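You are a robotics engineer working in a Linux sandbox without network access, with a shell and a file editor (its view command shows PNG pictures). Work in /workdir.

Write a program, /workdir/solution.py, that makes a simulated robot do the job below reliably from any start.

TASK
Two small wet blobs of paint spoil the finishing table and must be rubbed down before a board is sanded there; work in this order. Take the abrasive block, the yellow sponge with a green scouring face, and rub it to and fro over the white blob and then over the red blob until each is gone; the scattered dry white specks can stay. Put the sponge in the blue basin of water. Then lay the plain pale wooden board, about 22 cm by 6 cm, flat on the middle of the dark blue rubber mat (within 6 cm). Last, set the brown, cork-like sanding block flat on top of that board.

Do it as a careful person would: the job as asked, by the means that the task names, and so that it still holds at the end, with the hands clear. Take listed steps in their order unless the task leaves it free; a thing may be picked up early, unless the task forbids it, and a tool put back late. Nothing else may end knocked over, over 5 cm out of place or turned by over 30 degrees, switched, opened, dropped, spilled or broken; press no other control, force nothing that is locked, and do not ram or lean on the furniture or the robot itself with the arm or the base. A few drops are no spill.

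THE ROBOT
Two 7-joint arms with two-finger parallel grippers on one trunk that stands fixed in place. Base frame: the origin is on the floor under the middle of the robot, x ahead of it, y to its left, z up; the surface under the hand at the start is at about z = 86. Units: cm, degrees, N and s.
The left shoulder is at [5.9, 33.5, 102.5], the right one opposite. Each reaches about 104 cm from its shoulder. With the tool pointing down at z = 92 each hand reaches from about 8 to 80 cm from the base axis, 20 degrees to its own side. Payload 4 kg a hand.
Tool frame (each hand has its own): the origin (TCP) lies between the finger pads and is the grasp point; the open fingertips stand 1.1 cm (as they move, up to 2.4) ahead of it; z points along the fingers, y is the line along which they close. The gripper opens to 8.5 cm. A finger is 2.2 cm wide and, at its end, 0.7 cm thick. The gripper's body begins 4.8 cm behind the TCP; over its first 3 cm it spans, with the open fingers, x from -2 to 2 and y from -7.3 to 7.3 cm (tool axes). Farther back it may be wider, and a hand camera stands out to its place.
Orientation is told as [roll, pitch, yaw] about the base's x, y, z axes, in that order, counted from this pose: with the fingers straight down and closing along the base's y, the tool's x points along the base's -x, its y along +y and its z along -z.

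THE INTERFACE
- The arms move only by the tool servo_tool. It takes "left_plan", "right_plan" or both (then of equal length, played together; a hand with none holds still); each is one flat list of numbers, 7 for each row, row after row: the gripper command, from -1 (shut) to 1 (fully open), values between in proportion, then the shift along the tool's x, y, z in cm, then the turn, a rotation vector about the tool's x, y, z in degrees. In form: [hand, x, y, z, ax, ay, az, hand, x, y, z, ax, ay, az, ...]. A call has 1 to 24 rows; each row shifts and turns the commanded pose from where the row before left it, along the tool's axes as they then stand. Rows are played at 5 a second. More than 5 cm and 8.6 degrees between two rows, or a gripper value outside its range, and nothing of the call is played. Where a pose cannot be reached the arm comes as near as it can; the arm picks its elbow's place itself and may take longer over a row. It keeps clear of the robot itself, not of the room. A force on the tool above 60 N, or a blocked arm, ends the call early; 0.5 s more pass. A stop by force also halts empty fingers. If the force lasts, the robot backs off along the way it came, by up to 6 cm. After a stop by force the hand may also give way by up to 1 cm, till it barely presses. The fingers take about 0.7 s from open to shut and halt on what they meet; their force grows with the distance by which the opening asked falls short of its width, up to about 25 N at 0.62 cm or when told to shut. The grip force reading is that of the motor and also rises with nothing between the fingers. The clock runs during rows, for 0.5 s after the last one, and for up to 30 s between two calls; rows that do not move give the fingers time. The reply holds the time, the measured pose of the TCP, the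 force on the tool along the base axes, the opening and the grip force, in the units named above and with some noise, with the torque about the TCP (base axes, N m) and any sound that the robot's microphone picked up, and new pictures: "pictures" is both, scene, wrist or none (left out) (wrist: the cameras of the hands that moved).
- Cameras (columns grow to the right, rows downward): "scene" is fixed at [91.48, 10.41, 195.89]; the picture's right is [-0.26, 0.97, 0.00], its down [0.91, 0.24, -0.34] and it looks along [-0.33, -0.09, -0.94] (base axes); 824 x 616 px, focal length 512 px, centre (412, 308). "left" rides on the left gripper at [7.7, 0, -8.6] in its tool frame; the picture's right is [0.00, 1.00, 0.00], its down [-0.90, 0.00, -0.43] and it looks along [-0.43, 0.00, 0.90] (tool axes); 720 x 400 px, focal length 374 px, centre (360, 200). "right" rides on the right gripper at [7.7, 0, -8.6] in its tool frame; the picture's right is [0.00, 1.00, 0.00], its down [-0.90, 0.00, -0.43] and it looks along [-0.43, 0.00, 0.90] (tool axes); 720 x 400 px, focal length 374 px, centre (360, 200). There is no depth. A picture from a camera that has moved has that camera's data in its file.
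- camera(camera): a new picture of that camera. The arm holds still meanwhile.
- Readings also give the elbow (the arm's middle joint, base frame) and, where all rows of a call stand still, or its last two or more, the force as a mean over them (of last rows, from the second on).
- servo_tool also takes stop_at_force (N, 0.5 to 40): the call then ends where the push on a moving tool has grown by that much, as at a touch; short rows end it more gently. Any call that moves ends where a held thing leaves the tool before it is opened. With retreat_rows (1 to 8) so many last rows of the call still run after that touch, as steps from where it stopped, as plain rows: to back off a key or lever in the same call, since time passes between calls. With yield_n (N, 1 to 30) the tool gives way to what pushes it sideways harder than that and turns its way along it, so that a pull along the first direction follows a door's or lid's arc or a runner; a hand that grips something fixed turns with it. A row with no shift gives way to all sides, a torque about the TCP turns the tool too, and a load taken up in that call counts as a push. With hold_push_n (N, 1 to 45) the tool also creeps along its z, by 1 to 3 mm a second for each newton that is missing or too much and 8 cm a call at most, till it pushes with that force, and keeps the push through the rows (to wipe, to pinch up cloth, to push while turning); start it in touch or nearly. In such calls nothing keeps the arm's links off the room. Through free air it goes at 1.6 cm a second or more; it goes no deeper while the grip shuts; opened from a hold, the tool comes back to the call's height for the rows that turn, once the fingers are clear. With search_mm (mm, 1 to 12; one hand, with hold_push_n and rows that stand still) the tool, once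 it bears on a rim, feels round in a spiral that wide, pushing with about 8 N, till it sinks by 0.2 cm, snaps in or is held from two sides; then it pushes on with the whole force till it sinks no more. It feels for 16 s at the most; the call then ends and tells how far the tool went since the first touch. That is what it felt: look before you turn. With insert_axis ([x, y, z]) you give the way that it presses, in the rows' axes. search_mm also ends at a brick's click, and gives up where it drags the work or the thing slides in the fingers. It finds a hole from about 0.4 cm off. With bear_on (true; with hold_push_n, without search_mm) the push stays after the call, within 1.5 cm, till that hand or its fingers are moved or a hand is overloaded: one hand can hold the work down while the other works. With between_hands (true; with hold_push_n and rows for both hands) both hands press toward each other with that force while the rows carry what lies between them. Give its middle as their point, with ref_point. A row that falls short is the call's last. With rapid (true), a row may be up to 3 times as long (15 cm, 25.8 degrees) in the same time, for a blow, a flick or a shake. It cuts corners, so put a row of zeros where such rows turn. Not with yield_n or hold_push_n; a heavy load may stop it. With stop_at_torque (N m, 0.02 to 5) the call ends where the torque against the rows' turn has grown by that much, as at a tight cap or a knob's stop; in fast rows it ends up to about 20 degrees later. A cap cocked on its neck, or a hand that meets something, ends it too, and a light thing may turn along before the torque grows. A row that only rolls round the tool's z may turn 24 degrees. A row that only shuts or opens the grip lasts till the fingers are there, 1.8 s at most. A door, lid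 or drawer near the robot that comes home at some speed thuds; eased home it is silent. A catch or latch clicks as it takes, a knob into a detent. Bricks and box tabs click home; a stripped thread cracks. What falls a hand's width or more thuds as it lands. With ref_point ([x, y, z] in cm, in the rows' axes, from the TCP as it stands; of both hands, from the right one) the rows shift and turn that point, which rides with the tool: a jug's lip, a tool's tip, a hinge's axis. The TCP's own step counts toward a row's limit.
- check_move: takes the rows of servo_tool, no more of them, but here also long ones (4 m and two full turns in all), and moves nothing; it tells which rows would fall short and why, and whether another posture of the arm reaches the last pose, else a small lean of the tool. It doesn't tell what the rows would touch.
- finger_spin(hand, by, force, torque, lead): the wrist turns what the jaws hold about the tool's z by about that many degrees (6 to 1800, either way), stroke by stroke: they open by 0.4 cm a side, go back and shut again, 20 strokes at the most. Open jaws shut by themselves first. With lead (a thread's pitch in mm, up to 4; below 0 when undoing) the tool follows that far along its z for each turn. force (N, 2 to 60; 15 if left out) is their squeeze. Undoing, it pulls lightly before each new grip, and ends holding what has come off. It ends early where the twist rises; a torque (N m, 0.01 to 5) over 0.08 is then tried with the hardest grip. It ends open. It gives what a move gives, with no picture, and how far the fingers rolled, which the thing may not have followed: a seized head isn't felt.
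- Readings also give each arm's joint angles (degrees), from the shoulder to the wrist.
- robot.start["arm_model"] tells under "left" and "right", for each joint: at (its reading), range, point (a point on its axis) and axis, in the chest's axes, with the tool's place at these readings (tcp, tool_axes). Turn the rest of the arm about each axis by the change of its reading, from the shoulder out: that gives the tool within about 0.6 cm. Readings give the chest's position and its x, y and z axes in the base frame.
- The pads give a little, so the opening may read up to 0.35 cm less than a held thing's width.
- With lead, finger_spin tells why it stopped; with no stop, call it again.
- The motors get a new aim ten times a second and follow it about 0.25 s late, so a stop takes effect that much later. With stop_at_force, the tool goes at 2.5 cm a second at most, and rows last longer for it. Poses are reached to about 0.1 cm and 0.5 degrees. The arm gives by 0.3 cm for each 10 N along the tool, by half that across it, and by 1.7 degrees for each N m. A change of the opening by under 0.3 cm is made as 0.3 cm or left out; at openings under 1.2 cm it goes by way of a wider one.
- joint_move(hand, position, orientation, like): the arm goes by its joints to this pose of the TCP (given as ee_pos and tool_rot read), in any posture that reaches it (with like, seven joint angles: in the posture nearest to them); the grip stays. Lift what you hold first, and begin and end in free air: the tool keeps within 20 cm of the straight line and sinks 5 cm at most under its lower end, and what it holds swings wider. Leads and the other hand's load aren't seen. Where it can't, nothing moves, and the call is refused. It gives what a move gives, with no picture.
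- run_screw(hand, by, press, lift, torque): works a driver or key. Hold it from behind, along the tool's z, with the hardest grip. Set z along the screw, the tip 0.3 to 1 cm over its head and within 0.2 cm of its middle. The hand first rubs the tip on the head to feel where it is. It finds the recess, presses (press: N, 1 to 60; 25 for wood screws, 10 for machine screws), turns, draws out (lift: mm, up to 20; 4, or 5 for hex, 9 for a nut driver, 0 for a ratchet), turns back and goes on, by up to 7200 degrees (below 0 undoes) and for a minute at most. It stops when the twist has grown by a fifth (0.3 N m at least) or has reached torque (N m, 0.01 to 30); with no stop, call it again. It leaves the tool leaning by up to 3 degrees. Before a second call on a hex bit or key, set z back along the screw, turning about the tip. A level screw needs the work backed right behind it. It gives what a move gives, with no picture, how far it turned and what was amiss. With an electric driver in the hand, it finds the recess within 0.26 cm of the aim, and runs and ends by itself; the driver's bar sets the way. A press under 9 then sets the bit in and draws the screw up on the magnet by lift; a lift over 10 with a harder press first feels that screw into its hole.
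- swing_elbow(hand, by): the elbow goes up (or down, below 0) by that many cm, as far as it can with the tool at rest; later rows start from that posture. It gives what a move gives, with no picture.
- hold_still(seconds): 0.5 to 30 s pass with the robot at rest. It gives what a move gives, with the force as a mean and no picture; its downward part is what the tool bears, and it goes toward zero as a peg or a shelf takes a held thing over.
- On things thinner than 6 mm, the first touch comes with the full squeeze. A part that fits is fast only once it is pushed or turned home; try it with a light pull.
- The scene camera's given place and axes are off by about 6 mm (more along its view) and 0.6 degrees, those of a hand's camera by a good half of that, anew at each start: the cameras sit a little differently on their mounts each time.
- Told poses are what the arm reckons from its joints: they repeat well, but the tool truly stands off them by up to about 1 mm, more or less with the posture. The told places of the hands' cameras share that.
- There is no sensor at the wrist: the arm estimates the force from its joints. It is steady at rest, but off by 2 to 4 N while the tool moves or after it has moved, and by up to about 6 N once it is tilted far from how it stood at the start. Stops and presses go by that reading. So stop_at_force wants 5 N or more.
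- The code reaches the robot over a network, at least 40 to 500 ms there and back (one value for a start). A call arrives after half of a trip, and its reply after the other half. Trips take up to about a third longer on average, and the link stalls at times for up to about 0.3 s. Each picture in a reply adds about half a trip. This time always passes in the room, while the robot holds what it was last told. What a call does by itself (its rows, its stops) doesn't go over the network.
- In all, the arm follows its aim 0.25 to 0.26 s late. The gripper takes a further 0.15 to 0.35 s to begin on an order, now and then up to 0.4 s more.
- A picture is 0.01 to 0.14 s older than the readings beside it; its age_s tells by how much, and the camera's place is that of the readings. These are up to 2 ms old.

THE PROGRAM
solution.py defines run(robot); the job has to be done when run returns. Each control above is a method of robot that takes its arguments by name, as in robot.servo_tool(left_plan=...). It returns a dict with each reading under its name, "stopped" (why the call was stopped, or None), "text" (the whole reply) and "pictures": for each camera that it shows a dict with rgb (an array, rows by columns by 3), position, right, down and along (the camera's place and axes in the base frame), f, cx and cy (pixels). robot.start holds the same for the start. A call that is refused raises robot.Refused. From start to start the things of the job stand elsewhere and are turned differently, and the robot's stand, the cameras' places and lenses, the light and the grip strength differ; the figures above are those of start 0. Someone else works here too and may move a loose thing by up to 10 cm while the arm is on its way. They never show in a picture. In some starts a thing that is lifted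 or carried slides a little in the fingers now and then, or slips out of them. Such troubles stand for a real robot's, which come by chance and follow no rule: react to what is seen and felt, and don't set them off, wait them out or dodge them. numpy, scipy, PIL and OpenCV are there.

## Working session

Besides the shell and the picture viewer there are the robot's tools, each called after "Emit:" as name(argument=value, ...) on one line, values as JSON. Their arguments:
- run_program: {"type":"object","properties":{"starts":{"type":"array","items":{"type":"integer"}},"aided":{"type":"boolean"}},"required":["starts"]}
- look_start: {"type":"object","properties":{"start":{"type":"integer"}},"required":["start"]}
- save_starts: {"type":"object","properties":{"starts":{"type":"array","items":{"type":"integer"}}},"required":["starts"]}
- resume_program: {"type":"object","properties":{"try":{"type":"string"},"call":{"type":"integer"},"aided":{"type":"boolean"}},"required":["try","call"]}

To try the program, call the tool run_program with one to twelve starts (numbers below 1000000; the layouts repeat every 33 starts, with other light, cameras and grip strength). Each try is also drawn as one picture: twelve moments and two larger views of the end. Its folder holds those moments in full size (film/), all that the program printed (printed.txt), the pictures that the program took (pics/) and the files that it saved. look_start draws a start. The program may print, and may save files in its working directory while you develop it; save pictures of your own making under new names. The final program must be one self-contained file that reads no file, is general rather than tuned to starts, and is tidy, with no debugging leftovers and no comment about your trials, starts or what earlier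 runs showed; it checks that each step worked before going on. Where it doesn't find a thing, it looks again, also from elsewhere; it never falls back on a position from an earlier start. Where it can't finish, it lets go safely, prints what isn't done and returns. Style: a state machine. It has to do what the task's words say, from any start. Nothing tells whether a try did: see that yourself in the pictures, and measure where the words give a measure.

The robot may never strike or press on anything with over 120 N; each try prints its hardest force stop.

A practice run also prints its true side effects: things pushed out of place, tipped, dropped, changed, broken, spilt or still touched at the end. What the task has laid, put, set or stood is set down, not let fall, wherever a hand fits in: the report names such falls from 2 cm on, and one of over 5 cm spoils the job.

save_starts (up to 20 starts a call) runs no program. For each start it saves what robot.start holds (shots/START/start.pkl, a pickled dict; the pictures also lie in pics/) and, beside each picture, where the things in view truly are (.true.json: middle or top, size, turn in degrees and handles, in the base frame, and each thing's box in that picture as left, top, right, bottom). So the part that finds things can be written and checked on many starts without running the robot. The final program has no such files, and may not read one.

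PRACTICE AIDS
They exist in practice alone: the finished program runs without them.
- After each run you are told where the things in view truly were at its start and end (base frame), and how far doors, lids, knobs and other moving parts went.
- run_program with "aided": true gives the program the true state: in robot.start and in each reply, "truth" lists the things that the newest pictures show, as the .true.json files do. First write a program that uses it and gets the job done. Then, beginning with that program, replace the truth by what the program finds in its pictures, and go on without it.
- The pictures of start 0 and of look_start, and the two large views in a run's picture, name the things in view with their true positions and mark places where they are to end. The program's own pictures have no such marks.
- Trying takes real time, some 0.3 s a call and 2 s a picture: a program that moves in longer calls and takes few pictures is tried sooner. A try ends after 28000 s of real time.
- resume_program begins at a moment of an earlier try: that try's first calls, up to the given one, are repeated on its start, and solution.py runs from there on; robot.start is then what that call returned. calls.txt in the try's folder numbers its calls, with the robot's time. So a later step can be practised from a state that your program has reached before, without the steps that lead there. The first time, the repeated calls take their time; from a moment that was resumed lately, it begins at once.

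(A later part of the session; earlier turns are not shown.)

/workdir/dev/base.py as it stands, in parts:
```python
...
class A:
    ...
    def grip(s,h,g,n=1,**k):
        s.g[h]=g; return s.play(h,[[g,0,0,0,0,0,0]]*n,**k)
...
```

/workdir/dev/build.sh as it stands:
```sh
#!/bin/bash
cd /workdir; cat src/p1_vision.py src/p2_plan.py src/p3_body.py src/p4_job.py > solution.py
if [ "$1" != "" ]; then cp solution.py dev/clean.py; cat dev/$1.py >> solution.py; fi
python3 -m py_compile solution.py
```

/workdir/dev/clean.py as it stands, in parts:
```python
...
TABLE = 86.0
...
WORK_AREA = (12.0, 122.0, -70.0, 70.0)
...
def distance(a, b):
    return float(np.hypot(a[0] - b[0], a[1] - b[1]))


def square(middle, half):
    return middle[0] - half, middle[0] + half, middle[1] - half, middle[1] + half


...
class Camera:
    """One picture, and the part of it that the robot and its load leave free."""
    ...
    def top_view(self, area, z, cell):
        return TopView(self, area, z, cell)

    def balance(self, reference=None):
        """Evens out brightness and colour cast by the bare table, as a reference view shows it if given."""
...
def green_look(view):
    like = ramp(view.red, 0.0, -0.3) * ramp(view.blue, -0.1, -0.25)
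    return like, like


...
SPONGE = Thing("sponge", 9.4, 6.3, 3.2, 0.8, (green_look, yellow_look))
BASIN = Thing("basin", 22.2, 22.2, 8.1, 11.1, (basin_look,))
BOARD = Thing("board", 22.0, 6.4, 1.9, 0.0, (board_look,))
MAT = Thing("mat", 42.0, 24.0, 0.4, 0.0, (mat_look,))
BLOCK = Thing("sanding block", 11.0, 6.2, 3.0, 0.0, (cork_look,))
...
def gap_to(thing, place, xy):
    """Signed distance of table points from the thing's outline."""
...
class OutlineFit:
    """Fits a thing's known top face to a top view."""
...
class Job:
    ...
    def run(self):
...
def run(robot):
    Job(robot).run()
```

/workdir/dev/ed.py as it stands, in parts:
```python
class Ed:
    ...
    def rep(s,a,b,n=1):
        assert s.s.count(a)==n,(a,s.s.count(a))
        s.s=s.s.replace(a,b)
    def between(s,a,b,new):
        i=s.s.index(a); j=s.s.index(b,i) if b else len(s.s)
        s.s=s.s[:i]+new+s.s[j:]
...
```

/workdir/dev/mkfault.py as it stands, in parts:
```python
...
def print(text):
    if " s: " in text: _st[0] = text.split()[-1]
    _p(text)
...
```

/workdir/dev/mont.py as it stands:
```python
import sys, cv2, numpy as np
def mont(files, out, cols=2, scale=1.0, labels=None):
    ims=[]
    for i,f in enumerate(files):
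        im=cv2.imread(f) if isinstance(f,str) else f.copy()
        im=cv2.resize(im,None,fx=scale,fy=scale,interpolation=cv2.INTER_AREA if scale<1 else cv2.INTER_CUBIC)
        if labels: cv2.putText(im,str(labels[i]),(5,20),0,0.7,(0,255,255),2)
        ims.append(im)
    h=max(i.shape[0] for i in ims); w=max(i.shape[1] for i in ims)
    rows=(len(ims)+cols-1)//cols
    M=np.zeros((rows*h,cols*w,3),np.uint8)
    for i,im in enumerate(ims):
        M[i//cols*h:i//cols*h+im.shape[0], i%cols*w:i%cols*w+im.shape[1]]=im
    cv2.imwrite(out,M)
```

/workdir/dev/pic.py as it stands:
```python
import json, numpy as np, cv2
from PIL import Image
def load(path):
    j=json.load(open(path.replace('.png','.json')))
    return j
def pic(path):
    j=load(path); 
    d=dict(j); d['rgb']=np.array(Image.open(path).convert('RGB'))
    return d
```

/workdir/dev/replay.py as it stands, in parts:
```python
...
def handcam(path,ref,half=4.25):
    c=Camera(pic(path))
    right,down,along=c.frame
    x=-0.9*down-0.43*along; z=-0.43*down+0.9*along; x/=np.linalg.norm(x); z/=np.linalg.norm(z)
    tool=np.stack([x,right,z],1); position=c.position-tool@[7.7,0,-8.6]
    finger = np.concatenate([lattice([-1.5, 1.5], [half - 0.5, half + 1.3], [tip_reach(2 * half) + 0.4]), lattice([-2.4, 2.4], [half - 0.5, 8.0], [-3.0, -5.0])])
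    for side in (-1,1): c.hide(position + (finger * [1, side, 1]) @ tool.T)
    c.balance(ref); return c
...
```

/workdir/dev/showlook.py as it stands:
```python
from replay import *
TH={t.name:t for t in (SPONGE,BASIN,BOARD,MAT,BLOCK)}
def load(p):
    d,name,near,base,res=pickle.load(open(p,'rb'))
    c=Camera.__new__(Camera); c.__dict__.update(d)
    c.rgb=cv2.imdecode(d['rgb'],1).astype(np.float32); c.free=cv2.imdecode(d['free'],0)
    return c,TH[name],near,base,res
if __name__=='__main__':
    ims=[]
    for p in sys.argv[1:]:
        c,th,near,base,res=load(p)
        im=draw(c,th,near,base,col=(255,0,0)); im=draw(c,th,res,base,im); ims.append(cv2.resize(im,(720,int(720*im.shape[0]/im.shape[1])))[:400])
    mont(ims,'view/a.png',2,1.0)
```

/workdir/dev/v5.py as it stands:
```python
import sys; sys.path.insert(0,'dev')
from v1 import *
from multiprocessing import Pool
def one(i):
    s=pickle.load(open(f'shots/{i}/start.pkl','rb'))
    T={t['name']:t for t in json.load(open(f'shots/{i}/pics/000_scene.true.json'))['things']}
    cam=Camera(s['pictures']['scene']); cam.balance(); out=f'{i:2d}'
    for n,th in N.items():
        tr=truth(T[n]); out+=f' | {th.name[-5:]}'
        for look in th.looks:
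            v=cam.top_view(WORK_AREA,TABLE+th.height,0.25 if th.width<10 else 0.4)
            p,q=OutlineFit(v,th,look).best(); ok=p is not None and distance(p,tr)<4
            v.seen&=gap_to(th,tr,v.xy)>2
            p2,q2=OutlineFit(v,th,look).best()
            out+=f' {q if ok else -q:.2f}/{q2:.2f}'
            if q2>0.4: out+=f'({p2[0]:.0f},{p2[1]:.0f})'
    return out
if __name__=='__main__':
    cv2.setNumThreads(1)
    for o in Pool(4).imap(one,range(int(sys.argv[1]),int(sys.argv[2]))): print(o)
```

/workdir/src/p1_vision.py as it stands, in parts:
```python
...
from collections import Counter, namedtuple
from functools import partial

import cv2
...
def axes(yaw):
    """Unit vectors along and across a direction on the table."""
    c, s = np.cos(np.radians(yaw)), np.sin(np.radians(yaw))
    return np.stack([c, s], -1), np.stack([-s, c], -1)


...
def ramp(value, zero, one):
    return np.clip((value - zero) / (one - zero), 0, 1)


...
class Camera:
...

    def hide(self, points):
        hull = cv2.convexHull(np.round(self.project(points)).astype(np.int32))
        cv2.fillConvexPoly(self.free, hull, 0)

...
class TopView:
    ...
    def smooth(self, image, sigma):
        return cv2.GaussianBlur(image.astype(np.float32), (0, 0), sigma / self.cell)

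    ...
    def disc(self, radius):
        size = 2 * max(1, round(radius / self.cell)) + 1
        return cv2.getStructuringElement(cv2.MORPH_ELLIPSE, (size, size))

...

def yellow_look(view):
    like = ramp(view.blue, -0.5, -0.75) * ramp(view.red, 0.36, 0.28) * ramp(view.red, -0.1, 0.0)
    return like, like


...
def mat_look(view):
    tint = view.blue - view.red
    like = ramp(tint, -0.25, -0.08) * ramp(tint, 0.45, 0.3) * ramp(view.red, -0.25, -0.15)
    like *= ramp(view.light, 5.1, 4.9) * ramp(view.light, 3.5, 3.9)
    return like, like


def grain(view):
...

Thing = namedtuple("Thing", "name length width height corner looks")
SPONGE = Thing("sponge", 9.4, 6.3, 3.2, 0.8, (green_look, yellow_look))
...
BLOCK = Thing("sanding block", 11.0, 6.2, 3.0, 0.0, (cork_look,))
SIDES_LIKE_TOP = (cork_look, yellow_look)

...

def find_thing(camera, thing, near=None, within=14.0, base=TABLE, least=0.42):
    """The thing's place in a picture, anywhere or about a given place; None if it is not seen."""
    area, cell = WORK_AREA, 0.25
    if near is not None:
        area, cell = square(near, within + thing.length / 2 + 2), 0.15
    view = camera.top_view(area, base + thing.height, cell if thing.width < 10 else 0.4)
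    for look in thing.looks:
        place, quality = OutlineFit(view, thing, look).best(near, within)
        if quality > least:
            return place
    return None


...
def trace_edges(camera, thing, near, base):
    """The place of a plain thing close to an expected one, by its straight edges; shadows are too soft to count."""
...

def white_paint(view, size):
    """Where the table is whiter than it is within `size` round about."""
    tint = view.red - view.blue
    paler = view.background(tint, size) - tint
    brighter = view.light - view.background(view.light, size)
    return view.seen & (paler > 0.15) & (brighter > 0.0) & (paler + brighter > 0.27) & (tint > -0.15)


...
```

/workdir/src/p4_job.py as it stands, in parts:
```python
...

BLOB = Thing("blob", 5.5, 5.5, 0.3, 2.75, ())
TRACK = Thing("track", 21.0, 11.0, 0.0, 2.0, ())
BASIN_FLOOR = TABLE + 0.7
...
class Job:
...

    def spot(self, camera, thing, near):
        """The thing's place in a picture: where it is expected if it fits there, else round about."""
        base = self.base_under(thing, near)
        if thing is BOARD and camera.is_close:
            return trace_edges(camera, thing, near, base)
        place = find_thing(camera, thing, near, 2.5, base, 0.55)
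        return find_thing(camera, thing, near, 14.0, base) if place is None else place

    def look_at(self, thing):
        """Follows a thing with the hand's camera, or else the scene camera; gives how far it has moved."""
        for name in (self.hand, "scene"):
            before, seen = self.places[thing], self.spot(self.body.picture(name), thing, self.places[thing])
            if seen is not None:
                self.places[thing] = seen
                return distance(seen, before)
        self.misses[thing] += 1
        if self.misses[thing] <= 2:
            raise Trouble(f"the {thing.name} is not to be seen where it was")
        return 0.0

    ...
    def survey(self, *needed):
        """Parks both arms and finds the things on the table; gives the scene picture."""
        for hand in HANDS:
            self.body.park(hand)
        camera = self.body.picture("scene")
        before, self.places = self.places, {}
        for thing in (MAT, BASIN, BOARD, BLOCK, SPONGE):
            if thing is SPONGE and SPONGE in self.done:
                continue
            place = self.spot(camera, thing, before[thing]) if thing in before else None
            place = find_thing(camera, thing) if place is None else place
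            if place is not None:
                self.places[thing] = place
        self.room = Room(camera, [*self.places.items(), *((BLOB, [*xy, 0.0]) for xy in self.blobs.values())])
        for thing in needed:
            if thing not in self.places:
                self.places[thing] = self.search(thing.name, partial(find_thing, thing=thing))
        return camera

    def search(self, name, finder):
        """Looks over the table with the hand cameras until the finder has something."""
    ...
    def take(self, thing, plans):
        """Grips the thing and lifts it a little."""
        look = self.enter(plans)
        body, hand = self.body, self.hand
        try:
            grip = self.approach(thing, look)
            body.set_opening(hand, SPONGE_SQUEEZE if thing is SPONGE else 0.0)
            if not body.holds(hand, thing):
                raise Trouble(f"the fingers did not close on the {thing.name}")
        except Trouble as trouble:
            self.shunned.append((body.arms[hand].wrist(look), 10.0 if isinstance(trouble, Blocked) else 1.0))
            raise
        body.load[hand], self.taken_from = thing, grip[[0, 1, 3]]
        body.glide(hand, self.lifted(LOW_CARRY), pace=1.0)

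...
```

```bash
cd /workdir && cat > dev/v6.py <<'E'
from replay import *
from multiprocessing import Pool
import os
TH=(SPONGE,BASIN,BOARD,MAT,BLOCK)
def best(c,th,base=TABLE,near=None,within=np.inf):
    v=c.top_view(WORK_AREA,base+th.height,0.25 if th.width<10 else 0.4)
    return OutlineFit(v,th,th.looks[0]).best(near,within)
def one(run):
    sc=sorted(glob.glob(run+'/pics/*_scene.png'))
    c=Camera(pic(sc[1])); ref=c.balance()
    T={th:best(c,th)[0] for th in TH}
    out=os.path.basename(run)
    hp=[p for p in sorted(glob.glob(run+'/pics/*_left.png')+glob.glob(run+'/pics/*_right.png')) if '/000_' not in p]
    if run[5:8] in ('014','015'): hp=hp[:1]
    else: hp=[p for p in hp if pic(p)['position'][2]>TABLE+22][:14]
    for p in hp:
        h=handcam(p,ref); s=''
        for th in TH:
            pl,q=best(h,th)
            if q>0.3: s+=' %s %.2f%s'%(th.name[-5:],q,'' if distance(pl,T[th])<4.5 else ' FALSE(%.0f,%.0f)'%tuple(pl[:2]))
        if s: out+='\n    '+os.path.basename(p)[:7]+s
    e=Camera(pic(sc[-1])); e.balance(ref)
    m,qm=best(e,MAT)
    if m is not None:
        out+='\n    end: mat %.2f board %.2f block %.2f'%(qm,best(e,BOARD,TABLE+.4,m,6)[1],best(e,BLOCK,TABLE+2.3,m,8)[1])
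    return out
if __name__=='__main__':
    cv2.setNumThreads(1)
    runs=sum([sorted(glob.glob('runs/%s_*'%a)) for a in sys.argv[1:]],[])
    for o in Pool(2).imap(one,runs): print(o)
E
time python3 dev/v6.py 015 016 017 018 019
```

```text
015_start19
    011_rig ponge 0.89 board 0.54 FALSE(58,-14)
    end: mat 0.87 board 1.00 block 0.96
015_start20
    011_rig ponge 0.89 board 0.70 FALSE(50,-14)
    end: mat 0.70 board 0.99 block 0.96
015_start21
    012_rig ponge 0.88 board 0.54 FALSE(55,-9)
    end: mat 0.86 board 1.00 block 0.96
015_start22
    011_rig ponge 0.75 board 0.50 FALSE(38,-16)
    end: mat 0.87 board 1.00 block 0.98
015_start23
    011_lef board 0.34 FALSE(41,-1) block 0.73
    end: mat 0.71 board 1.00 block 0.98
015_start24
    011_rig ponge 0.72 board 0.85
    end: mat 0.81 board 0.73 block 0.96
015_start25
    010_lef board 0.47 FALSE(44,4) block 0.76
    end: mat 0.76 board 1.00 block 0.97
015_start26
    011_rig ponge 0.84 board 0.48 FALSE(55,-13)
    end: mat 0.78 board 1.00 block 0.97
015_start27
    011_lef ponge 0.88 board 0.57 FALSE(43,2)
    end: mat 0.76 board 1.00 block 0.98
015_start29
    011_rig ponge 0.85 board 0.50 FALSE(48,-19)
    end: mat 0.79 board 1.00 block 0.95
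015_start30
    012_rig ponge 0.75 board 0.63 FALSE(50,-14)
    end: mat 0.82 board 1.00 block 0.96
015_start40
    010_rig ponge 0.82 basin 0.56 board 0.59 FALSE(43,13) block 0.37 FALSE(37,-6)
    end: mat 0.77 board 1.00 block 0.97
016_start31
    009_rig ponge 0.89 board 0.47 FALSE(25,13) block 0.69
    016_lef ponge 0.89 board 0.47 FALSE(41,18) block 0.65
    025_lef ponge 0.88 board 0.48 FALSE(40,17)
    062_lef board 0.36 FALSE(43,9)
    079_lef board 0.31 FALSE(70,-9)
    097_lef board 0.51 FALSE(25,14)
    113_lef board 0.49 FALSE(25,14)
    117_lef board 0.40 FALSE(76,15)
    134_rig board 0.85
    157_rig board 0.49 FALSE(27,-4) block 0.76
    169_rig ponge 0.36 FALSE(83,20) board 0.89 FALSE(88,-13) block 0.38 FALSE(82,1)
    end: mat 0.76 board 1.00 block 0.97
016_start61
    010_rig board 0.58 FALSE(23,-6)
    016_lef board 0.68 FALSE(31,43)
    022_lef ponge 0.33 FALSE(42,-35) basin 0.59 board 0.66 FALSE(50,-32)
    027_lef ponge 0.39 FALSE(42,-29) basin 0.43 FALSE(66,-25) board 0.87 block 0.87
    034_rig board 0.52 FALSE(23,-5)
    040_lef board 0.67 FALSE(31,43)
    045_lef ponge 0.33 FALSE(42,-35) basin 0.58 board 0.65 FALSE(50,-32)
    051_lef ponge 0.37 FALSE(42,-30) basin 0.44 FALSE(66,-25) board 0.86 block 0.87
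    059_rig ponge 0.89 board 0.65 FALSE(70,-17) block 0.80
    088_rig ponge 0.48 FALSE(73,4) board 0.46 FALSE(86,5)
    109_rig ponge 0.48 FALSE(73,4) board 0.42 FALSE(86,5) block 0.31
    131_rig ponge 0.48 FALSE(73,4) board 0.45 FALSE(86,5) block 0.34
    150_rig ponge 0.46 FALSE(79,-12) board 0.61 FALSE(92,-21) block 0.38
    167_rig ponge 0.46 FALSE(79,-12) board 0.59 FALSE(92,-22)
    end: mat 0.68 board 1.00 block 0.96
017_start32
    010_rig ponge 0.76 board 0.49 FALSE(42,-8)
    018_lef ponge 0.72 board 0.41 FALSE(25,-23) block 0.82
    026_lef ponge 0.89 board 0.47 FALSE(33,-5) block 0.73
    102_lef ponge 0.33 FALSE(30,-4) board 0.55 FALSE(28,14)
    118_lef ponge 0.33 FALSE(30,-4) board 0.54 FALSE(28,14)
    137_lef board 0.52 FALSE(22,-31) block 0.82
    143_lef board 0.61 FALSE(23,-35) block 0.32 FALSE(35,-37)
    155_lef board 0.58 FALSE(23,-30)
    170_lef board 0.55 FALSE(23,-30)
    182_rig board 0.70 FALSE(24,-35)
    190_lef board 0.99 block 0.41 FALSE(36,-38)
    end: mat 0.81 board 1.00 block 0.95
017_start47
    012_rig ponge 0.82 board 0.46 FALSE(55,-14)
    020_lef ponge 0.89 board 0.39 FALSE(26,1) block 0.82
    027_lef ponge 0.89 board 0.57 FALSE(37,-3) block 0.66
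    059_lef ponge 0.35 FALSE(43,23) board 0.31 FALSE(47,6)
    077_lef ponge 0.35 FALSE(43,23) board 0.31 FALSE(50,4)
    098_lef ponge 0.31 FALSE(57,12) board 0.45 FALSE(37,16)
    116_lef ponge 0.33 FALSE(58,12) board 0.46 FALSE(59,-6)
    120_lef ponge 0.31 FALSE(73,35) basin 0.32 FALSE(49,18)
    136_lef board 0.38 FALSE(26,-0) block 0.80
    141_lef basin 0.52 board 0.48 FALSE(63,54)
    147_lef basin 0.33 board 0.34 FALSE(81,67)
    156_rig board 0.79 FALSE(74,-19)
    177_rig board 0.98 FALSE(68,-20)
    200_lef board 0.32 FALSE(31,-5) block 0.80
    end: mat 0.79 board 0.99 block 0.97
018_start33
    011_lef ponge 0.81 board 0.57 FALSE(35,-15) block 0.81
    020_lef ponge 0.88 board 0.54 FALSE(39,-15) block 0.81
    052_lef ponge 0.35 FALSE(29,5) block 0.63
    065_lef ponge 0.88 FALSE(43,17) board 0.49 FALSE(52,-2) block 0.75
    093_lef ponge 0.34 FALSE(29,5) board 0.55 FALSE(44,7) block 0.59
    110_lef ponge 0.36 FALSE(29,5) board 0.52 FALSE(51,-3) block 0.61
    127_lef ponge 0.34 FALSE(43,21) board 0.44 FALSE(47,7)
    142_lef ponge 0.33 FALSE(43,22) basin 0.37 FALSE(70,28) board 0.35 FALSE(55,5)
    160_lef ponge 0.33 FALSE(43,21) board 0.44 FALSE(52,8)
    164_lef ponge 0.33 FALSE(62,29)
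    187_lef ponge 0.35 FALSE(82,39) basin 0.80 board 0.73 FALSE(66,45) block 0.31 FALSE(76,53)
    193_lef block 0.76
    197_lef basin 0.59 board 0.60 FALSE(48,44)
    end: mat 0.83 board 0.00 block 0.00
019_start34
    011_lef board 0.39 FALSE(23,-18) block 0.85
    019_lef ponge 0.89 board 0.44 FALSE(36,10)
    052_lef ponge 0.38 FALSE(34,-8) board 0.59 FALSE(59,-9) block 0.32
    072_lef ponge 0.37 FALSE(34,-8) board 0.59 FALSE(59,-9)
    093_lef ponge 0.36 FALSE(39,10) board 0.34 FALSE(44,-5)
    109_lef ponge 0.34 FALSE(39,10) board 0.53 FALSE(51,-5)
    113_lef ponge 0.33 FALSE(54,21) board 0.32 FALSE(56,5)
    128_rig board 0.97
    152_rig board 0.46 FALSE(31,-4) block 0.82
    165_rig ponge 0.30 FALSE(83,16) board 0.89 FALSE(87,-23) block 0.38 FALSE(70,-13)
    178_rig board 0.95 FALSE(86,-23) mat 0.44 block 0.99 FALSE(85,-16)
    190_rig ponge 0.31 FALSE(83,16) board 0.89 FALSE(87,-23) block 0.32 FALSE(66,-14)
    202_rig board 0.87 FALSE(87,-23) mat 0.50 block 0.95 FALSE(84,-17)
    214_rig ponge 0.36 FALSE(85,14) board 0.89 FALSE(87,-23) block 0.34 FALSE(83,-7)
    end: mat 0.78 board 1.00 block 0.96
019_start57
    010_rig board 0.79
    018_lef ponge 0.89 board 0.64 FALSE(28,-11) block 0.83
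    048_lef ponge 0.34 FALSE(52,-15) board 0.47 FALSE(60,-20)
    065_lef ponge 0.35 FALSE(53,-16) board 0.48 FALSE(60,-19)
    083_lef ponge 0.34 FALSE(46,-1) board 0.50 FALSE(44,12)
    100_lef ponge 0.34 FALSE(46,-1) board 0.60 FALSE(32,11)
    104_lef ponge 0.37 FALSE(65,23) board 0.55 FALSE(77,14) block 0.46 FALSE(57,43)
    121_rig board 0.99
    145_rig board 0.38 FALSE(50,-15) block 0.89
    157_rig ponge 0.42 FALSE(87,23) board 0.89 FALSE(97,-23) block 0.47 FALSE(91,-8)
    170_rig ponge 0.40 FALSE(89,8) board 0.93 FALSE(97,-23) block 0.99 FALSE(95,-16)
    182_rig ponge 0.42 FALSE(87,23) board 0.89 FALSE(97,-23) block 0.39 FALSE(78,-13)
    194_lef board 0.35 FALSE(37,10)
    198_lef basin 0.44 board 0.48 FALSE(62,48) block 0.32 FALSE(62,34)
    end: mat 0.79 board 0.94 block 0.98
real	5m29.447s
user	9m8.259s
sys	0m45.647s
```

```bash
cd /workdir && cp -r src src_v015 && cat dev/ed.py dev/t12.py && cat > /tmp/e.py <<'E'
import sys; sys.path.insert(0,'dev')
from ed import Ed
with Ed('p1_vision.py') as e:
    e.rep('''def yellow_look(view):''','''def soaked_look(view):
    like = ramp(view.red, 0.05, -0.1) * ramp(view.blue, -0.1, -0.2) * ramp(view.light, 4.45, 4.2)
    return like, like


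def yellow_look(view):''')
    e.rep('''    like *= ramp(view.light, 5.1, 4.9) * ramp(view.light, 3.5, 3.9)
    return like, like
''','''    like *= ramp(view.light, 5.1, 4.9) * ramp(view.light, 3.5, 3.9)
    bridged = cv2.morphologyEx(view.smooth(like, 1.0), cv2.MORPH_CLOSE, view.disc(7.0))
    return bridged, like
''')
    e.between('Thing = namedtuple(','SIDES_LIKE_TOP =','''# `sure` is the quality of fit from which a find counts wherever it lies.
Thing = namedtuple("Thing", "name length width height corner looks sure", defaults=((), 1.0))
SPONGE = Thing("sponge", 9.4, 6.3, 3.2, 0.8, (green_look, soaked_look, yellow_look), 0.58)
BASIN = Thing("basin", 22.2, 22.2, 8.1, 11.1, (basin_look,), 0.45)
BOARD = Thing("board", 22.0, 6.4, 1.9, 0.0, (board_look,), 0.75)
MAT = Thing("mat", 42.0, 24.0, 0.4, 0.0, (mat_look,), 0.42)
BLOCK = Thing("sanding block", 11.0, 6.2, 3.0, 0.0, (cork_look,), 0.5)
''')
    e.rep('def find_thing(camera, thing, near=None, within=14.0, base=TABLE, least=0.42):','def find_thing(camera, thing, least, near=None, within=np.inf, base=TABLE):')
with Ed('p4_job.py') as e:
    e.rep('0.3, 2.75, ())','0.3, 2.75)')
    e.rep('0.0, 2.0, ())','0.0, 2.0)')
    e.rep('''    def spot(self, camera, thing, near):''','''    def demand(self, thing):
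        """The quality asked of a find: less after each time that the thing was looked for in vain."""
        return max(0.42, thing.sure - 0.11 * self.misses[thing])

    def spot(self, camera, thing, near):''')
    e.rep('''        place = find_thing(camera, thing, near, 2.5, base, 0.55)
        return find_thing(camera, thing, near, 14.0, base) if place is None else place
''','''        place = find_thing(camera, thing, 0.55, near, 2.5, base)
        return find_thing(camera, thing, self.demand(thing), near, 14.0, base) if place is None else place
''')
    e.rep('''            place = self.spot(camera, thing, before[thing]) if thing in before else None
            place = find_thing(camera, thing) if place is None else place
''','''            near = find_thing(camera, thing, self.demand(thing))
            near = before.get(thing) if near is None else near
            place = None if near is None else self.spot(camera, thing, near)
''')
    e.rep('''                self.places[thing] = self.search(thing.name, partial(find_thing, thing=thing))
''','''                finder = partial(find_thing, thing=thing, least=self.demand(thing))
                self.misses[thing] += 1
                self.places[thing] = self.search(thing.name, finder)
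''')
E
python3 /tmp/e.py && dev/build.sh && diff -r src_v015 src
```

```text
class Ed:
    def __init__(s,p): s.p='/workdir/src/'+p; s.s=open(s.p).read()
    def rep(s,a,b,n=1):
        assert s.s.count(a)==n,(a,s.s.count(a))
        s.s=s.s.replace(a,b)
    def between(s,a,b,new):
        i=s.s.index(a); j=s.s.index(b,i) if b else len(s.s)
        s.s=s.s[:i]+new+s.s[j:]
    def __enter__(s): return s
    def __exit__(s,t,*a):
        if t is None: open(s.p,'w').write(s.s)
from showlook import *
bad=0;n=0
for p in sorted(glob.glob('runs/01[34]_*/look_*.pkl')):
    c,th,near,base,res=load(p)
    if not c.is_close: continue
    if th is BOARD: new=trace_edges(c,th,near,base)
    else: new=find_thing(c,th,near,2.5,base,0.55)
    n+=1
    if (new is None) or (res is None) or distance(new,res)>0.5: print(p,near,res,new)
print(n)
diff -r src_v015/p1_vision.py src/p1_vision.py
152a153,157
> def soaked_look(view):
>     like = ramp(view.red, 0.05, -0.1) * ramp(view.blue, -0.1, -0.2) * ramp(view.light, 4.45, 4.2)
>     return like, like
> 
> 
167c172,173
<     return like, like
---
>     bridged = cv2.morphologyEx(view.smooth(like, 1.0), cv2.MORPH_CLOSE, view.disc(7.0))
>     return bridged, like
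188,193c194,200
< Thing = namedtuple("Thing", "name length width height corner looks")
< SPONGE = Thing("sponge", 9.4, 6.3, 3.2, 0.8, (green_look, yellow_look))
< BASIN = Thing("basin", 22.2, 22.2, 8.1, 11.1, (basin_look,))
< BOARD = Thing("board", 22.0, 6.4, 1.9, 0.0, (board_look,))
< MAT = Thing("mat", 42.0, 24.0, 0.4, 0.0, (mat_look,))
< BLOCK = Thing("sanding block", 11.0, 6.2, 3.0, 0.0, (cork_look,))
---
> # `sure` is the quality of fit from which a find counts wherever it lies.
> Thing = namedtuple("Thing", "name length width height corner looks sure", defaults=((), 1.0))
> SPONGE = Thing("sponge", 9.4, 6.3, 3.2, 0.8, (green_look, soaked_look, yellow_look), 0.58)
> BASIN = Thing("basin", 22.2, 22.2, 8.1, 11.1, (basin_look,), 0.45)
> BOARD = Thing("board", 22.0, 6.4, 1.9, 0.0, (board_look,), 0.75)
> MAT = Thing("mat", 42.0, 24.0, 0.4, 0.0, (mat_look,), 0.42)
> BLOCK = Thing("sanding block", 11.0, 6.2, 3.0, 0.0, (cork_look,), 0.5)
303c310
< def find_thing(camera, thing, near=None, within=14.0, base=TABLE, least=0.42):
---
> def find_thing(camera, thing, least, near=None, within=np.inf, base=TABLE):
diff -r src_v015/p4_job.py src/p4_job.py
5,6c5,6
< BLOB = Thing("blob", 5.5, 5.5, 0.3, 2.75, ())
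< TRACK = Thing("track", 21.0, 11.0, 0.0, 2.0, ())
---
> BLOB = Thing("blob", 5.5, 5.5, 0.3, 2.75)
> TRACK = Thing("track", 21.0, 11.0, 0.0, 2.0)
114a115,118
>     def demand(self, thing):
>         """The quality asked of a find: less after each time that the thing was looked for in vain."""
>         return max(0.42, thing.sure - 0.11 * self.misses[thing])
> 
120,121c124,125
<         place = find_thing(camera, thing, near, 2.5, base, 0.55)
<         return find_thing(camera, thing, near, 14.0, base) if place is None else place
---
>         place = find_thing(camera, thing, 0.55, near, 2.5, base)
>         return find_thing(camera, thing, self.demand(thing), near, 14.0, base) if place is None else place
152,153c156,158
<             place = self.spot(camera, thing, before[thing]) if thing in before else None
<             place = find_thing(camera, thing) if place is None else place
---
>             near = find_thing(camera, thing, self.demand(thing))
>             near = before.get(thing) if near is None else near
>             place = None if near is None else self.spot(camera, thing, near)
159c164,166
<                 self.places[thing] = self.search(thing.name, partial(find_thing, thing=thing))
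---
>                 finder = partial(find_thing, thing=thing, least=self.demand(thing))
>                 self.misses[thing] += 1
>                 self.places[thing] = self.search(thing.name, finder)
```

```bash
cd /workdir && cat > /tmp/e.py <<'E'
import sys; sys.path.insert(0,'dev')
from ed import Ed
with Ed('p4_job.py') as e:
    e.rep('''        body.load[hand], self.taken_from = thing, grip[[0, 1, 3]]
''','''        body.load[hand], self.taken_from, self.misses[thing] = thing, grip[[0, 1, 3]], 0
''')
E
python3 /tmp/e.py && dev/build.sh && cat > dev/t12.py <<'E'
from showlook import *
from multiprocessing import Pool
def one(p):
    c,th,near,base,res=load(p)
    if th is BOARD and c.is_close: return None
    new=find_thing(c,th,0.55,near,2.5,base)
    if new is None: new=find_thing(c,th,th.sure,near,14.0,base)
    if (new is None)!=(res is None) or (new is not None and distance(new,res)>0.3): return p,c.is_close,near,res,new
if __name__=='__main__':
    cv2.setNumThreads(1)
    ps=sorted(glob.glob('runs/01[3-9]_*/look_*.pkl'))
    for r in Pool(2).imap(one,ps):
        if r: print(*r)
    print(len(ps))
E
time python3 dev/t12.py
```

```text
runs/013_start14/look_019_ponge.pkl True [ 36.51   5.24 139.73] [ 36.11   5.59 139.64] [ 36.37   5.37 140.02]
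runs/014_start17/look_014_ponge.pkl True [ 39.54   0.73 163.5 ] [ 38.63   0.39 -16.92] [ 38.93   0.29 163.01]
runs/014_start17/look_016_ponge.pkl True [ 38.63   0.39 -16.92] None [ 39.08   0.33 -16.82]
runs/014_start17/look_024_ponge.pkl True [ 39.55   0.73 -16.69] [ 39.58   0.78 163.3 ] [ 39.26   0.86 163.41]
runs/014_start17/look_026_ponge.pkl True [ 39.58   0.78 163.3 ] None [ 39.15   0.83 -16.66]
runs/014_start17/look_034_ponge.pkl True [ 39.54   0.71 163.24] [ 39.28   0.18 162.94] [ 38.95   0.28 -17.08]
runs/014_start17/look_036_ponge.pkl True [ 39.28   0.18 162.94] [ 38.58   0.17 162.96] [ 39.08   0.32 163.09]
runs/014_start9/look_014_ponge.pkl True [ 28.8    0.62 132.  ] [ 29.01   0.41 132.17] [ 28.79   0.65 131.72]
runs/015_start20/look_015_ponge.pkl True [ 32.53  11.74 117.72] [ 32.44  11.26 117.73] None
runs/015_start22/look_138_block.pkl True [53.35 -7.85 82.56] [ 49.88  -8.95 138.12] None
runs/016_start31/look_014_ponge.pkl False [34.04 11.17 39.09] None [34.05 11.16 39.28]
runs/016_start31/look_099_board.pkl False [ 57.73 -35.55  68.6 ] None [ 57.71 -35.53  68.37]
runs/016_start31/look_121_block.pkl False [ 35.42  -9.2  112.3 ] None [ 35.43  -9.21 112.27]
runs/016_start61/look_041_ponge.pkl False [ 81.68 -21.23   4.41] None [ 81.7  -21.21   3.68]
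runs/016_start61/look_151_board.pkl False [ 72.08  16.16 180.53] None [ 72.07  16.17 180.53]
runs/016_start61/look_173_block.pkl False [90.05 -3.46 11.95] None [90.01 -3.49 11.64]
runs/017_start32/look_009_ponge.pkl False [24.79  4.18  6.73] None [26.31  4.84  6.56]
runs/017_start32/look_103_board.pkl False [ 58.39 -28.56 102.01] None [ 58.39 -28.58 102.01]
runs/017_start32/look_174_block.pkl False [ 25.71 -13.97  14.66] None [ 25.71 -13.94  14.86]
runs/017_start47/look_011_ponge.pkl False [ 37.39   5.24 140.52] None [ 36.85   5.04 140.48]
runs/017_start47/look_103_board.pkl False [ 71.51 -30.7   77.93] None [ 71.5  -30.71  77.99]
runs/017_start47/look_162_block.pkl False [ 34.9  -13.16  44.12] None [ 34.9  -13.14  43.64]
runs/018_start33/look_149_ponge.pkl False [ 43.29  16.65 159.59] None [ 43.25  17.09 160.21]
runs/019_start57/look_158_mat.pkl False [ 96.75 -22.59  81.64] None [ 96.59 -22.36  81.47]
462
real	0m14.670s
user	0m25.429s
sys	0m0.735s
```

```bash
cd /workdir && time python3 dev/v5.py 0 40 | sed -e 's/| basin.*| mat/| mat/' -e 's/| block.*//'
```

```text
 0 | ponge 0.89/0.40 -0.07/0.07 -0.00/0.00 | mat 0.87/0.00 
 1 | ponge 0.83/0.36 -0.07/0.07 0.00/0.00 | mat 0.86/0.03 
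 2 | ponge 0.88/0.53(85,35) -0.00/0.00 -0.06/0.06 | mat 0.84/0.04 
 3 | ponge 0.87/0.39 -0.15/0.15 -0.00/0.00 | mat 0.77/0.00 
 4 | ponge 0.88/0.40(100,31) -0.01/0.01 -0.00/-0.00 | mat 0.86/0.03 
 5 | ponge 0.87/0.40 -0.07/0.07 -0.00/0.00 | mat 0.78/0.00 
 6 | ponge 0.88/0.35 -0.12/0.12 -0.00/0.00 | mat 0.80/0.04 
 7 | ponge 0.88/0.34 -0.00/0.00 -0.00/0.00 | mat 0.85/0.07 
 8 | ponge 0.41/0.40 -0.15/0.15 -0.00/0.00 | mat 0.82/-0.00 
 9 | ponge 0.87/0.39 -0.06/0.06 -0.00/0.00 | mat 0.84/0.02 
10 | ponge 0.89/0.41(95,36) -0.11/0.11 -0.00/0.00 | mat 0.85/0.09 
11 | ponge 0.88/0.39 -0.03/0.03 -0.00/0.00 | mat 0.86/0.18 
12 | ponge 0.87/0.35 -0.15/0.15 -0.00/0.00 | mat 0.80/0.00 
13 | ponge 0.88/0.40 -0.06/0.06 -0.00/0.00 | mat 0.86/0.03 
14 | ponge 0.88/0.40 -0.23/0.23 -0.01/0.01 | mat 0.88/0.01 
15 | ponge 0.89/0.42(99,30) -0.26/0.26 -0.00/0.00 | mat 0.86/0.00 
16 | ponge 0.87/0.34 -0.07/0.07 -0.00/0.00 | mat 0.84/0.00 
17 | ponge 0.89/0.41(100,35) -0.17/0.17 -0.00/0.00 | mat 0.80/0.06 
18 | ponge -0.42/0.42(94,36) -0.08/0.08 -0.01/0.01 | mat 0.83/0.02 
19 | ponge 0.88/0.39 -0.03/0.03 -0.00/0.00 | mat 0.87/0.00 
20 | ponge 0.88/0.39 -0.07/0.07 -0.00/0.00 | mat 0.79/0.00 
21 | ponge 0.89/0.37 -0.05/0.05 -0.00/0.00 | mat 0.86/0.13 
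22 | ponge 0.87/0.40(95,30) -0.13/0.13 -0.00/0.00 | mat 0.87/0.00 
23 | ponge 0.88/0.39 -0.05/0.05 -0.00/0.00 | mat 0.78/0.02 
24 | ponge 0.58/0.36 -0.34/0.34 -0.00/0.00 | mat 0.84/0.02 
25 | ponge 0.87/0.41(100,36) -0.14/0.14 -0.00/0.00 | mat 0.82/0.03 
26 | ponge 0.88/0.34 -0.12/0.12 -0.00/0.00 | mat 0.81/0.05 
27 | ponge 0.89/0.40 -0.12/0.12 -0.00/0.00 | mat 0.81/0.00 
28 | ponge 0.88/0.38 -0.51/0.51(37,-33) -0.00/0.00 | mat 0.56/0.07 
29 | ponge 0.88/0.40(95,26) -0.26/0.26 -0.00/0.00 | mat 0.86/0.01 
30 | ponge 0.88/0.39 -0.23/0.23 -0.00/0.00 | mat 0.87/0.00 
31 | ponge 0.88/0.42(96,35) -0.12/0.12 -0.00/0.00 | mat 0.83/0.06 
32 | ponge 0.89/0.39 -0.33/0.33 -0.00/0.00 | mat 0.85/0.02 
33 | ponge 0.88/0.35 -0.14/0.14 -0.00/0.00 | mat 0.83/0.04 
34 | ponge 0.74/0.37 -0.23/0.23 -0.00/0.00 | mat 0.85/0.04 
35 | ponge 0.88/0.34 -0.12/0.12 -0.00/0.00 | mat 0.82/0.00 
36 | ponge 0.87/0.39 -0.09/0.09 -0.00/0.00 | mat 0.78/0.00 
37 | ponge 0.88/0.35 -0.13/0.13 -0.00/0.00 | mat 0.80/0.00 
38 | ponge 0.52/0.41(94,34) -0.24/0.24 -0.00/0.00 | mat 0.81/0.02 
39 | ponge 0.88/0.40 -0.10/0.10 -0.00/0.00 | mat 0.84/0.04 
real	2m22.684s
user	4m19.154s
sys	0m14.040s
```

```bash
cd /workdir && python3 dev/showlook.py runs/015_start20/look_015_ponge.pkl runs/015_start22/look_138_block.pkl && cat > dev/t14.py <<'E'
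from showlook import *
from multiprocessing import Pool
def one(p):
    c,th,near,base,res=load(p)
    if th is BOARD or not c.is_close or res is None: return None
    v=c.top_view(square(res,2.5+th.length/2+2),base+th.height,0.15 if th.width<10 else 0.4)
    return th.name,OutlineFit(v,th,th.looks[0]).best(res,2.5)[1],p
if __name__=='__main__':
    ps=sorted(glob.glob('runs/01[3-9]_*/look_*.pkl'))
    R=[r for r in Pool(2).imap(one,ps) if r]
    for n in TH:
        q=sorted((r[1],r[2]) for r in R if r[0]==n)
        if q: print(n,len(q),np.percentile([a for a,_ in q],[0,5,25,50]),[(round(a,2),b[5:]) for a,b in q[:6]])
E
python3 dev/t14.py
```

```text
sponge 78 [0.45 0.69 0.88 0.89] [(0.45, '015_start20/look_015_ponge.pkl'), (0.65, '018_start33/look_451_ponge.pkl'), (0.65, '018_start33/look_371_ponge.pkl'), (0.66, '018_start33/look_267_ponge.pkl'), (0.7, '018_start33/look_331_ponge.pkl'), (0.85, '015_start24/look_015_ponge.pkl')]
basin 36 [0.   0.58 0.69 0.69] [(0.0, '017_start32/look_092_basin.pkl'), (0.54, '015_start20/look_086_basin.pkl'), (0.59, '015_start29/look_111_basin.pkl'), (0.67, '018_start33/look_138_basin.pkl'), (0.68, '014_start15/look_089_basin.pkl'), (0.68, '015_start26/look_084_basin.pkl')]
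sanding block 114 [0.   0.74 0.81 0.84] [(0.0, '015_start22/look_138_block.pkl'), (0.66, '017_start32/look_202_block.pkl'), (0.66, '014_start17/look_159_block.pkl'), (0.7, '017_start32/look_200_block.pkl'), (0.72, '019_start34/look_124_block.pkl'), (0.74, '013_start2/look_126_block.pkl')]
```

View /workdir/view/a.png

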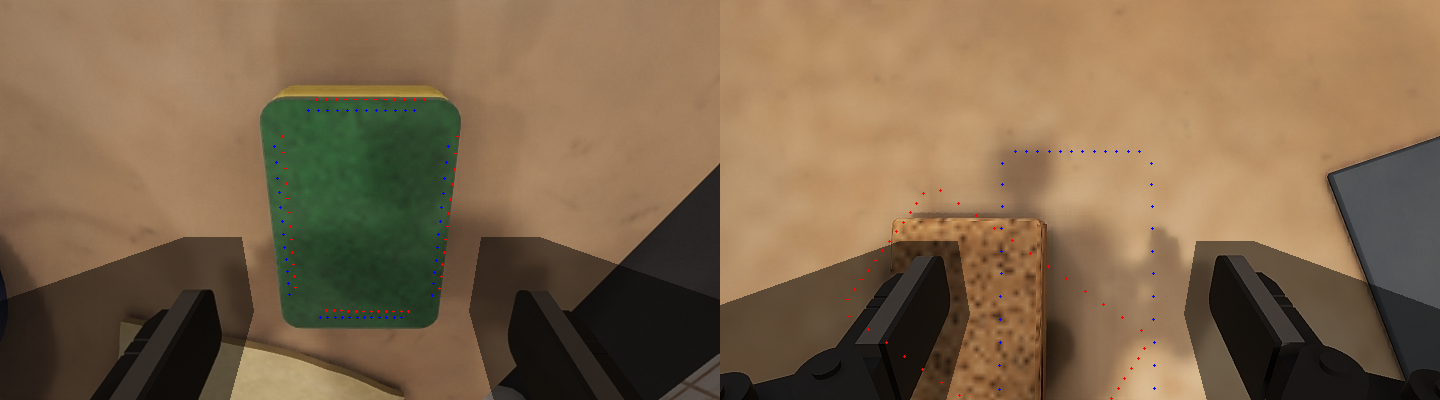

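```bash
cd /workdir && cat > /tmp/s.py <<'E'
import json,numpy as np
for n in ('grout sponge','sanding block','maple offcut','water basin','sanding mat'):
    S=set()
    for i in range(40):
        T={t['name']:t for t in json.load(open(f'shots/{i}/pics/000_scene.true.json'))['things']}
        S.add((tuple(T[n].get('size',[])),round(T[n]['centre'][2],1)))
    print(n,sorted(S)[:12])
T={t['name']:t for t in json.load(open(f'shots/20/pics/000_scene.true.json'))['things']}
print(T['grout sponge'])
E
python3 /tmp/s.py; cat > dev/t15.py <<'E'
from showlook import *
for p in sorted(glob.glob('runs/01[3-5]_*/look_0[12]*_ponge.pkl')):
    c,th,near,base,res=load(p)
    if not c.is_close or res is None: continue
    v=c.top_view(square(res,8),base+th.height,0.05)
    m=((green_look(v)[0]>0.5)&(gap_to(SPONGE,res,v.xy)<1.5)).astype(np.uint8)
    cs=max(cv2.findContours(m,cv2.RETR_EXTERNAL,cv2.CHAIN_APPROX_SIMPLE)[0],key=cv2.contourArea)
    print(p[5:],np.sort(cv2.minAreaRect(cs)[1])*0.05,'h %.1f f %.0f'%(c.position[2]-base-th.height,c.focal))
E
python3 dev/t15.py; sed -n 1,16p runs/015_start20/dbg.txt
```

```text
grout sponge [((), 87.6)]
sanding block [((11.0, 6.2, 3.0), 87.5)]
maple offcut [((22.0, 6.4, 1.9), 86.9)]
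water basin [((22.4, 21.8, 8.1), 90.0)]
sanding mat [((42.0, 24.0, 0.4), 86.2)]
{'name': 'grout sponge', 'centre': [32.9, 11.3, 87.6], 'corners': [[32.3, 5.9, 87.7], [37.6, 8.7, 86.3], [33.5, 16.6, 86.3], [28.2, 13.9, 86.3]], 'top_z': 89.2, 'box': [341, 194, 386, 250]}
013_start14/look_017_ponge.pkl [6.43 9.5 ] h 23.1 f 374
013_start14/look_019_ponge.pkl [6.52 9.65] h 13.1 f 374
013_start2/look_017_ponge.pkl [6.24 9.19] h 23.1 f 374
013_start2/look_019_ponge.pkl [6.15 9.06] h 13.1 f 374
013_start28/look_017_ponge.pkl [6.22 9.11] h 25.3 f 374
013_start28/look_019_ponge.pkl [6.13 9.01] h 15.7 f 374
013_start4/look_017_ponge.pkl [6.27 9.28] h 23.1 f 374
013_start4/look_019_ponge.pkl [6.23 9.3 ] h 13.1 f 374
014_start10/look_013_ponge.pkl [6.27 9.3 ] h 23.1 f 374
014_start10/look_015_ponge.pkl [6.23 9.25] h 13.1 f 374
014_start11/look_013_ponge.pkl [6.31 9.3 ] h 23.1 f 374
014_start11/look_015_ponge.pkl [6.31 9.33] h 13.1 f 374
014_start12/look_013_ponge.pkl [6.24 9.21] h 23.1 f 374
014_start12/look_015_ponge.pkl [6.15 9.1 ] h 13.1 f 374
014_start13/look_013_ponge.pkl [6.37 9.35] h 24.7 f 374
014_start13/look_015_ponge.pkl [6.37 9.39] h 14.5 f 374
014_start15/look_014_ponge.pkl [6.31 9.3 ] h 23.1 f 374
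014_start15/look_016_ponge.pkl [6.2  9.25] h 13.1 f 374
014_start16/look_013_ponge.pkl [6.3  9.35] h 23.1 f 374
014_start16/look_015_ponge.pkl [6.28 9.29] h 13.1 f 374
014_start17/look_014_ponge.pkl [6.5  9.62] h 23.1 f 374
014_start17/look_024_ponge.pkl [6.52 9.6 ] h 25.2 f 374
014_start18/look_014_ponge.pkl [6.32 9.34] h 23.1 f 374
014_start18/look_016_ponge.pkl [6.29 9.35] h 13.1 f 374
014_start6/look_012_ponge.pkl [6.23 9.21] h 23.1 f 374
014_start6/look_014_ponge.pkl [6.13 9.09] h 13.1 f 374
014_start7/look_012_ponge.pkl [6.25 9.25] h 23.1 f 374
014_start7/look_014_ponge.pkl [6.17 9.17] h 13.1 f 374
014_start8/look_014_ponge.pkl [6.28 9.34] h 23.1 f 374
014_start8/look_016_ponge.pkl [6.21 9.15] h 13.1 f 374
014_start9/look_012_ponge.pkl [6.41 9.5 ] h 23.1 f 374
014_start9/look_014_ponge.pkl [6.49 9.61] h 13.1 f 374
015_start19/look_013_ponge.pkl [6.27 9.29] h 23.1 f 374
015_start19/look_015_ponge.pkl [6.21 9.24] h 13.1 f 374
015_start20/look_013_ponge.pkl [6.72 9.95] h 23.1 f 374
015_start20/look_015_ponge.pkl [ 7.03 10.39] h 13.1 f 374
015_start21/look_014_ponge.pkl [6.19 9.13] h 24.8 f 374
015_start21/look_016_ponge.pkl [6.14 9.04] h 14.7 f 374
015_start22/look_013_ponge.pkl [6.5  9.59] h 23.1 f 374
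015_start22/look_015_ponge.pkl [6.44 9.61] h 13.1 f 374
015_start23/look_013_ponge.pkl [6.47 9.65] h 23.1 f 374
015_start23/look_015_ponge.pkl [6.51 9.73] h 13.1 f 374
015_start24/look_013_ponge.pkl [6.21 9.1 ] h 24.6 f 374
015_start24/look_015_ponge.pkl [6.02 8.88] h 14.5 f 374
015_start25/look_012_ponge.pkl [6.22 9.18] h 23.1 f 374
015_start25/look_014_ponge.pkl [6.09 9.02] h 13.1 f 374
015_start26/look_013_ponge.pkl [6.21 9.2 ] h 23.1 f 374
015_start26/look_015_ponge.pkl [6.1  9.03] h 13.1 f 374
015_start27/look_013_ponge.pkl [6.27 9.24] h 24.6 f 374
015_start27/look_015_ponge.pkl [6.25 9.18] h 14.6 f 374
015_start29/look_013_ponge.pkl [6.18 9.14] h 23.1 f 374
015_start29/look_015_ponge.pkl [6.07 8.98] h 13.1 f 374
015_start30/look_014_ponge.pkl [6.22 9.2 ] h 23.1 f 374
015_start30/look_016_ponge.pkl [6.07 9.03] h 13.1 f 374
015_start40/look_012_ponge.pkl [6.14 9.12] h 23.1 f 374
015_start40/look_014_ponge.pkl [6.02 8.93] h 13.1 f 374
0 s: find_blobs
26 s: take_sponge
   #13 hand sponge: [ 33.2  10.7 117.5] -> [ 32.5  11.7 117.7]
   #19 grip left op 4.04 f 8.4 at [ 32.4  11.3  89.2 297.7   0. ]
54 s: rub_white
   press 0.15/6 left 0
   press -0.10/6 left 0
131 s: rub_red
   #51 scene sanding block: [ 35.4 -13.5  98.4] -> None
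   press 0.15/4 left 0
   press -0.30/6 left 0
209 s: dunk_sponge
   #86 hand basin: [56.  26.  -0.9] -> [57.1 26.1 -1.2]
   #89 touch 90.33 (to 88.95)
227 s: check_sponge
   #96 scene basin: [57.1 26.1 -1.2] -> [56.  25.9  3.1]
```

```bash
cd /workdir && cat > /tmp/e.py <<'E'
import sys; sys.path.insert(0,'dev')
from ed import Ed
with Ed('p1_vision.py') as e:
    e.rep('''from functools import partial
''','''from copy import copy
from functools import partial
''')
    e.rep('''    def hide(self, points):''','''    def nearer(self, by):
        """The same picture, taken to be from a little farther along the view."""
        twin = copy(self)
        twin.position = self.position + by * self.frame[2]
        return twin

    def hide(self, points):''')
    e.rep('''def white_paint(view, size):''','''def find_in_place(camera, thing, near, base):
    """The thing's place if it is about where it is expected; a hand camera may sit nearer or farther than told."""
    for twin in map(camera.nearer, (0.0, 1.1, -1.1) if camera.is_close else (0.0,)):
        if thing is BOARD and camera.is_close:
            place = trace_edges(twin, thing, near, base)
        else:
            place = find_thing(twin, thing, 0.55, near, 2.5, base)
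        if place is not None:
            return place
    return None


def white_paint(view, size):''')
with Ed('p4_job.py') as e:
    e.between('''        if thing is BOARD and camera.is_close:
            return trace_edges''','''    def look_at(self, thing):''','''        place = find_in_place(camera, thing, near, base)
        if place is None and not (thing is BOARD and camera.is_close):
            place = find_thing(camera, thing, self.demand(thing), near, 14.0, base)
        return place

''')
E
python3 /tmp/e.py && dev/build.sh && cat > dev/t16.py <<'E'
from showlook import *
from multiprocessing import Pool
def one(p):
    c,th,near,base,res=load(p)
    if not c.is_close: return None
    if res is None or distance(res,near)>2.4: return ('none',p,near,res,find_in_place(c,th,near,base))
    out=[]
    for d in (0,-1.2,1.2):
        t=c.nearer(d)
        old=trace_edges(t,th,near,base) if th is BOARD else find_thing(t,th,0.55,near,2.5,base)
        new=old if old is not None else find_in_place(t,th,near,base)
        out+=[np.nan if r is None else abs((r[:2]-res[:2])@axes(res[2])[1]) for r in (old,new)]
    return th.name,p,out
if __name__=='__main__':
    cv2.setNumThreads(1)
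    ps=sorted(glob.glob('runs/01[3-5]_*/look_*.pkl'))
    R=[r for r in Pool(2).imap(one,ps) if r]
    for r in R:
        if r[0]=='none': print(*r[1:])
    for n in TH:
        A=np.array([r[2] for r in R if r[0]==n])
        if len(A): print(n,len(A),'miss',np.isnan(A).sum(0),'max',np.nanmax(A,0),'p90',np.nanpercentile(A,90,axis=0))
E
time python3 dev/t16.py
```

```text
runs/014_start17/look_016_ponge.pkl [ 38.63   0.39 -16.92] None [ 39.08   0.33 -16.82]
runs/014_start17/look_026_ponge.pkl [ 39.58   0.78 163.3 ] None [ 39.15   0.83 -16.66]
runs/014_start17/look_121_board.pkl [ 62.29 -30.    72.65] None None
runs/014_start18/look_135_block.pkl [ 33.42  -1.79 118.95] [ 40.64   2.01 121.54] None
runs/015_start22/look_138_block.pkl [53.35 -7.85 82.56] [ 49.88  -8.95 138.12] None
sponge 58 miss [ 1  0  6  1 17  0] max [0.3  0.35 1.17 1.17 0.33 0.33] p90 [0.02 0.02 0.03 0.03 0.05 0.04]
basin 28 miss [1 0 5 2 9 1] max [0.   0.56 1.89 1.89 1.64 1.64] p90 [0.   0.   1.3  1.29 1.31 1.24]
board 93 miss [0 0 0 0 0 0] max [0.2 0.2 1.  1.  1.  1. ] p90 [0.  0.  0.7 0.7 0.7 0.7]
sanding block 88 miss [0 0 1 0 5 0] max [0.01 0.01 0.27 0.27 0.55 0.55] p90 [0.   0.   0.07 0.07 0.33 0.33]
real	0m40.661s
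user	1m17.438s
sys	0m0.816s
```

```bash
cd /workdir && python3 dev/mkfault.py back && dev/build.sh fault
```

```text
(no output)
```

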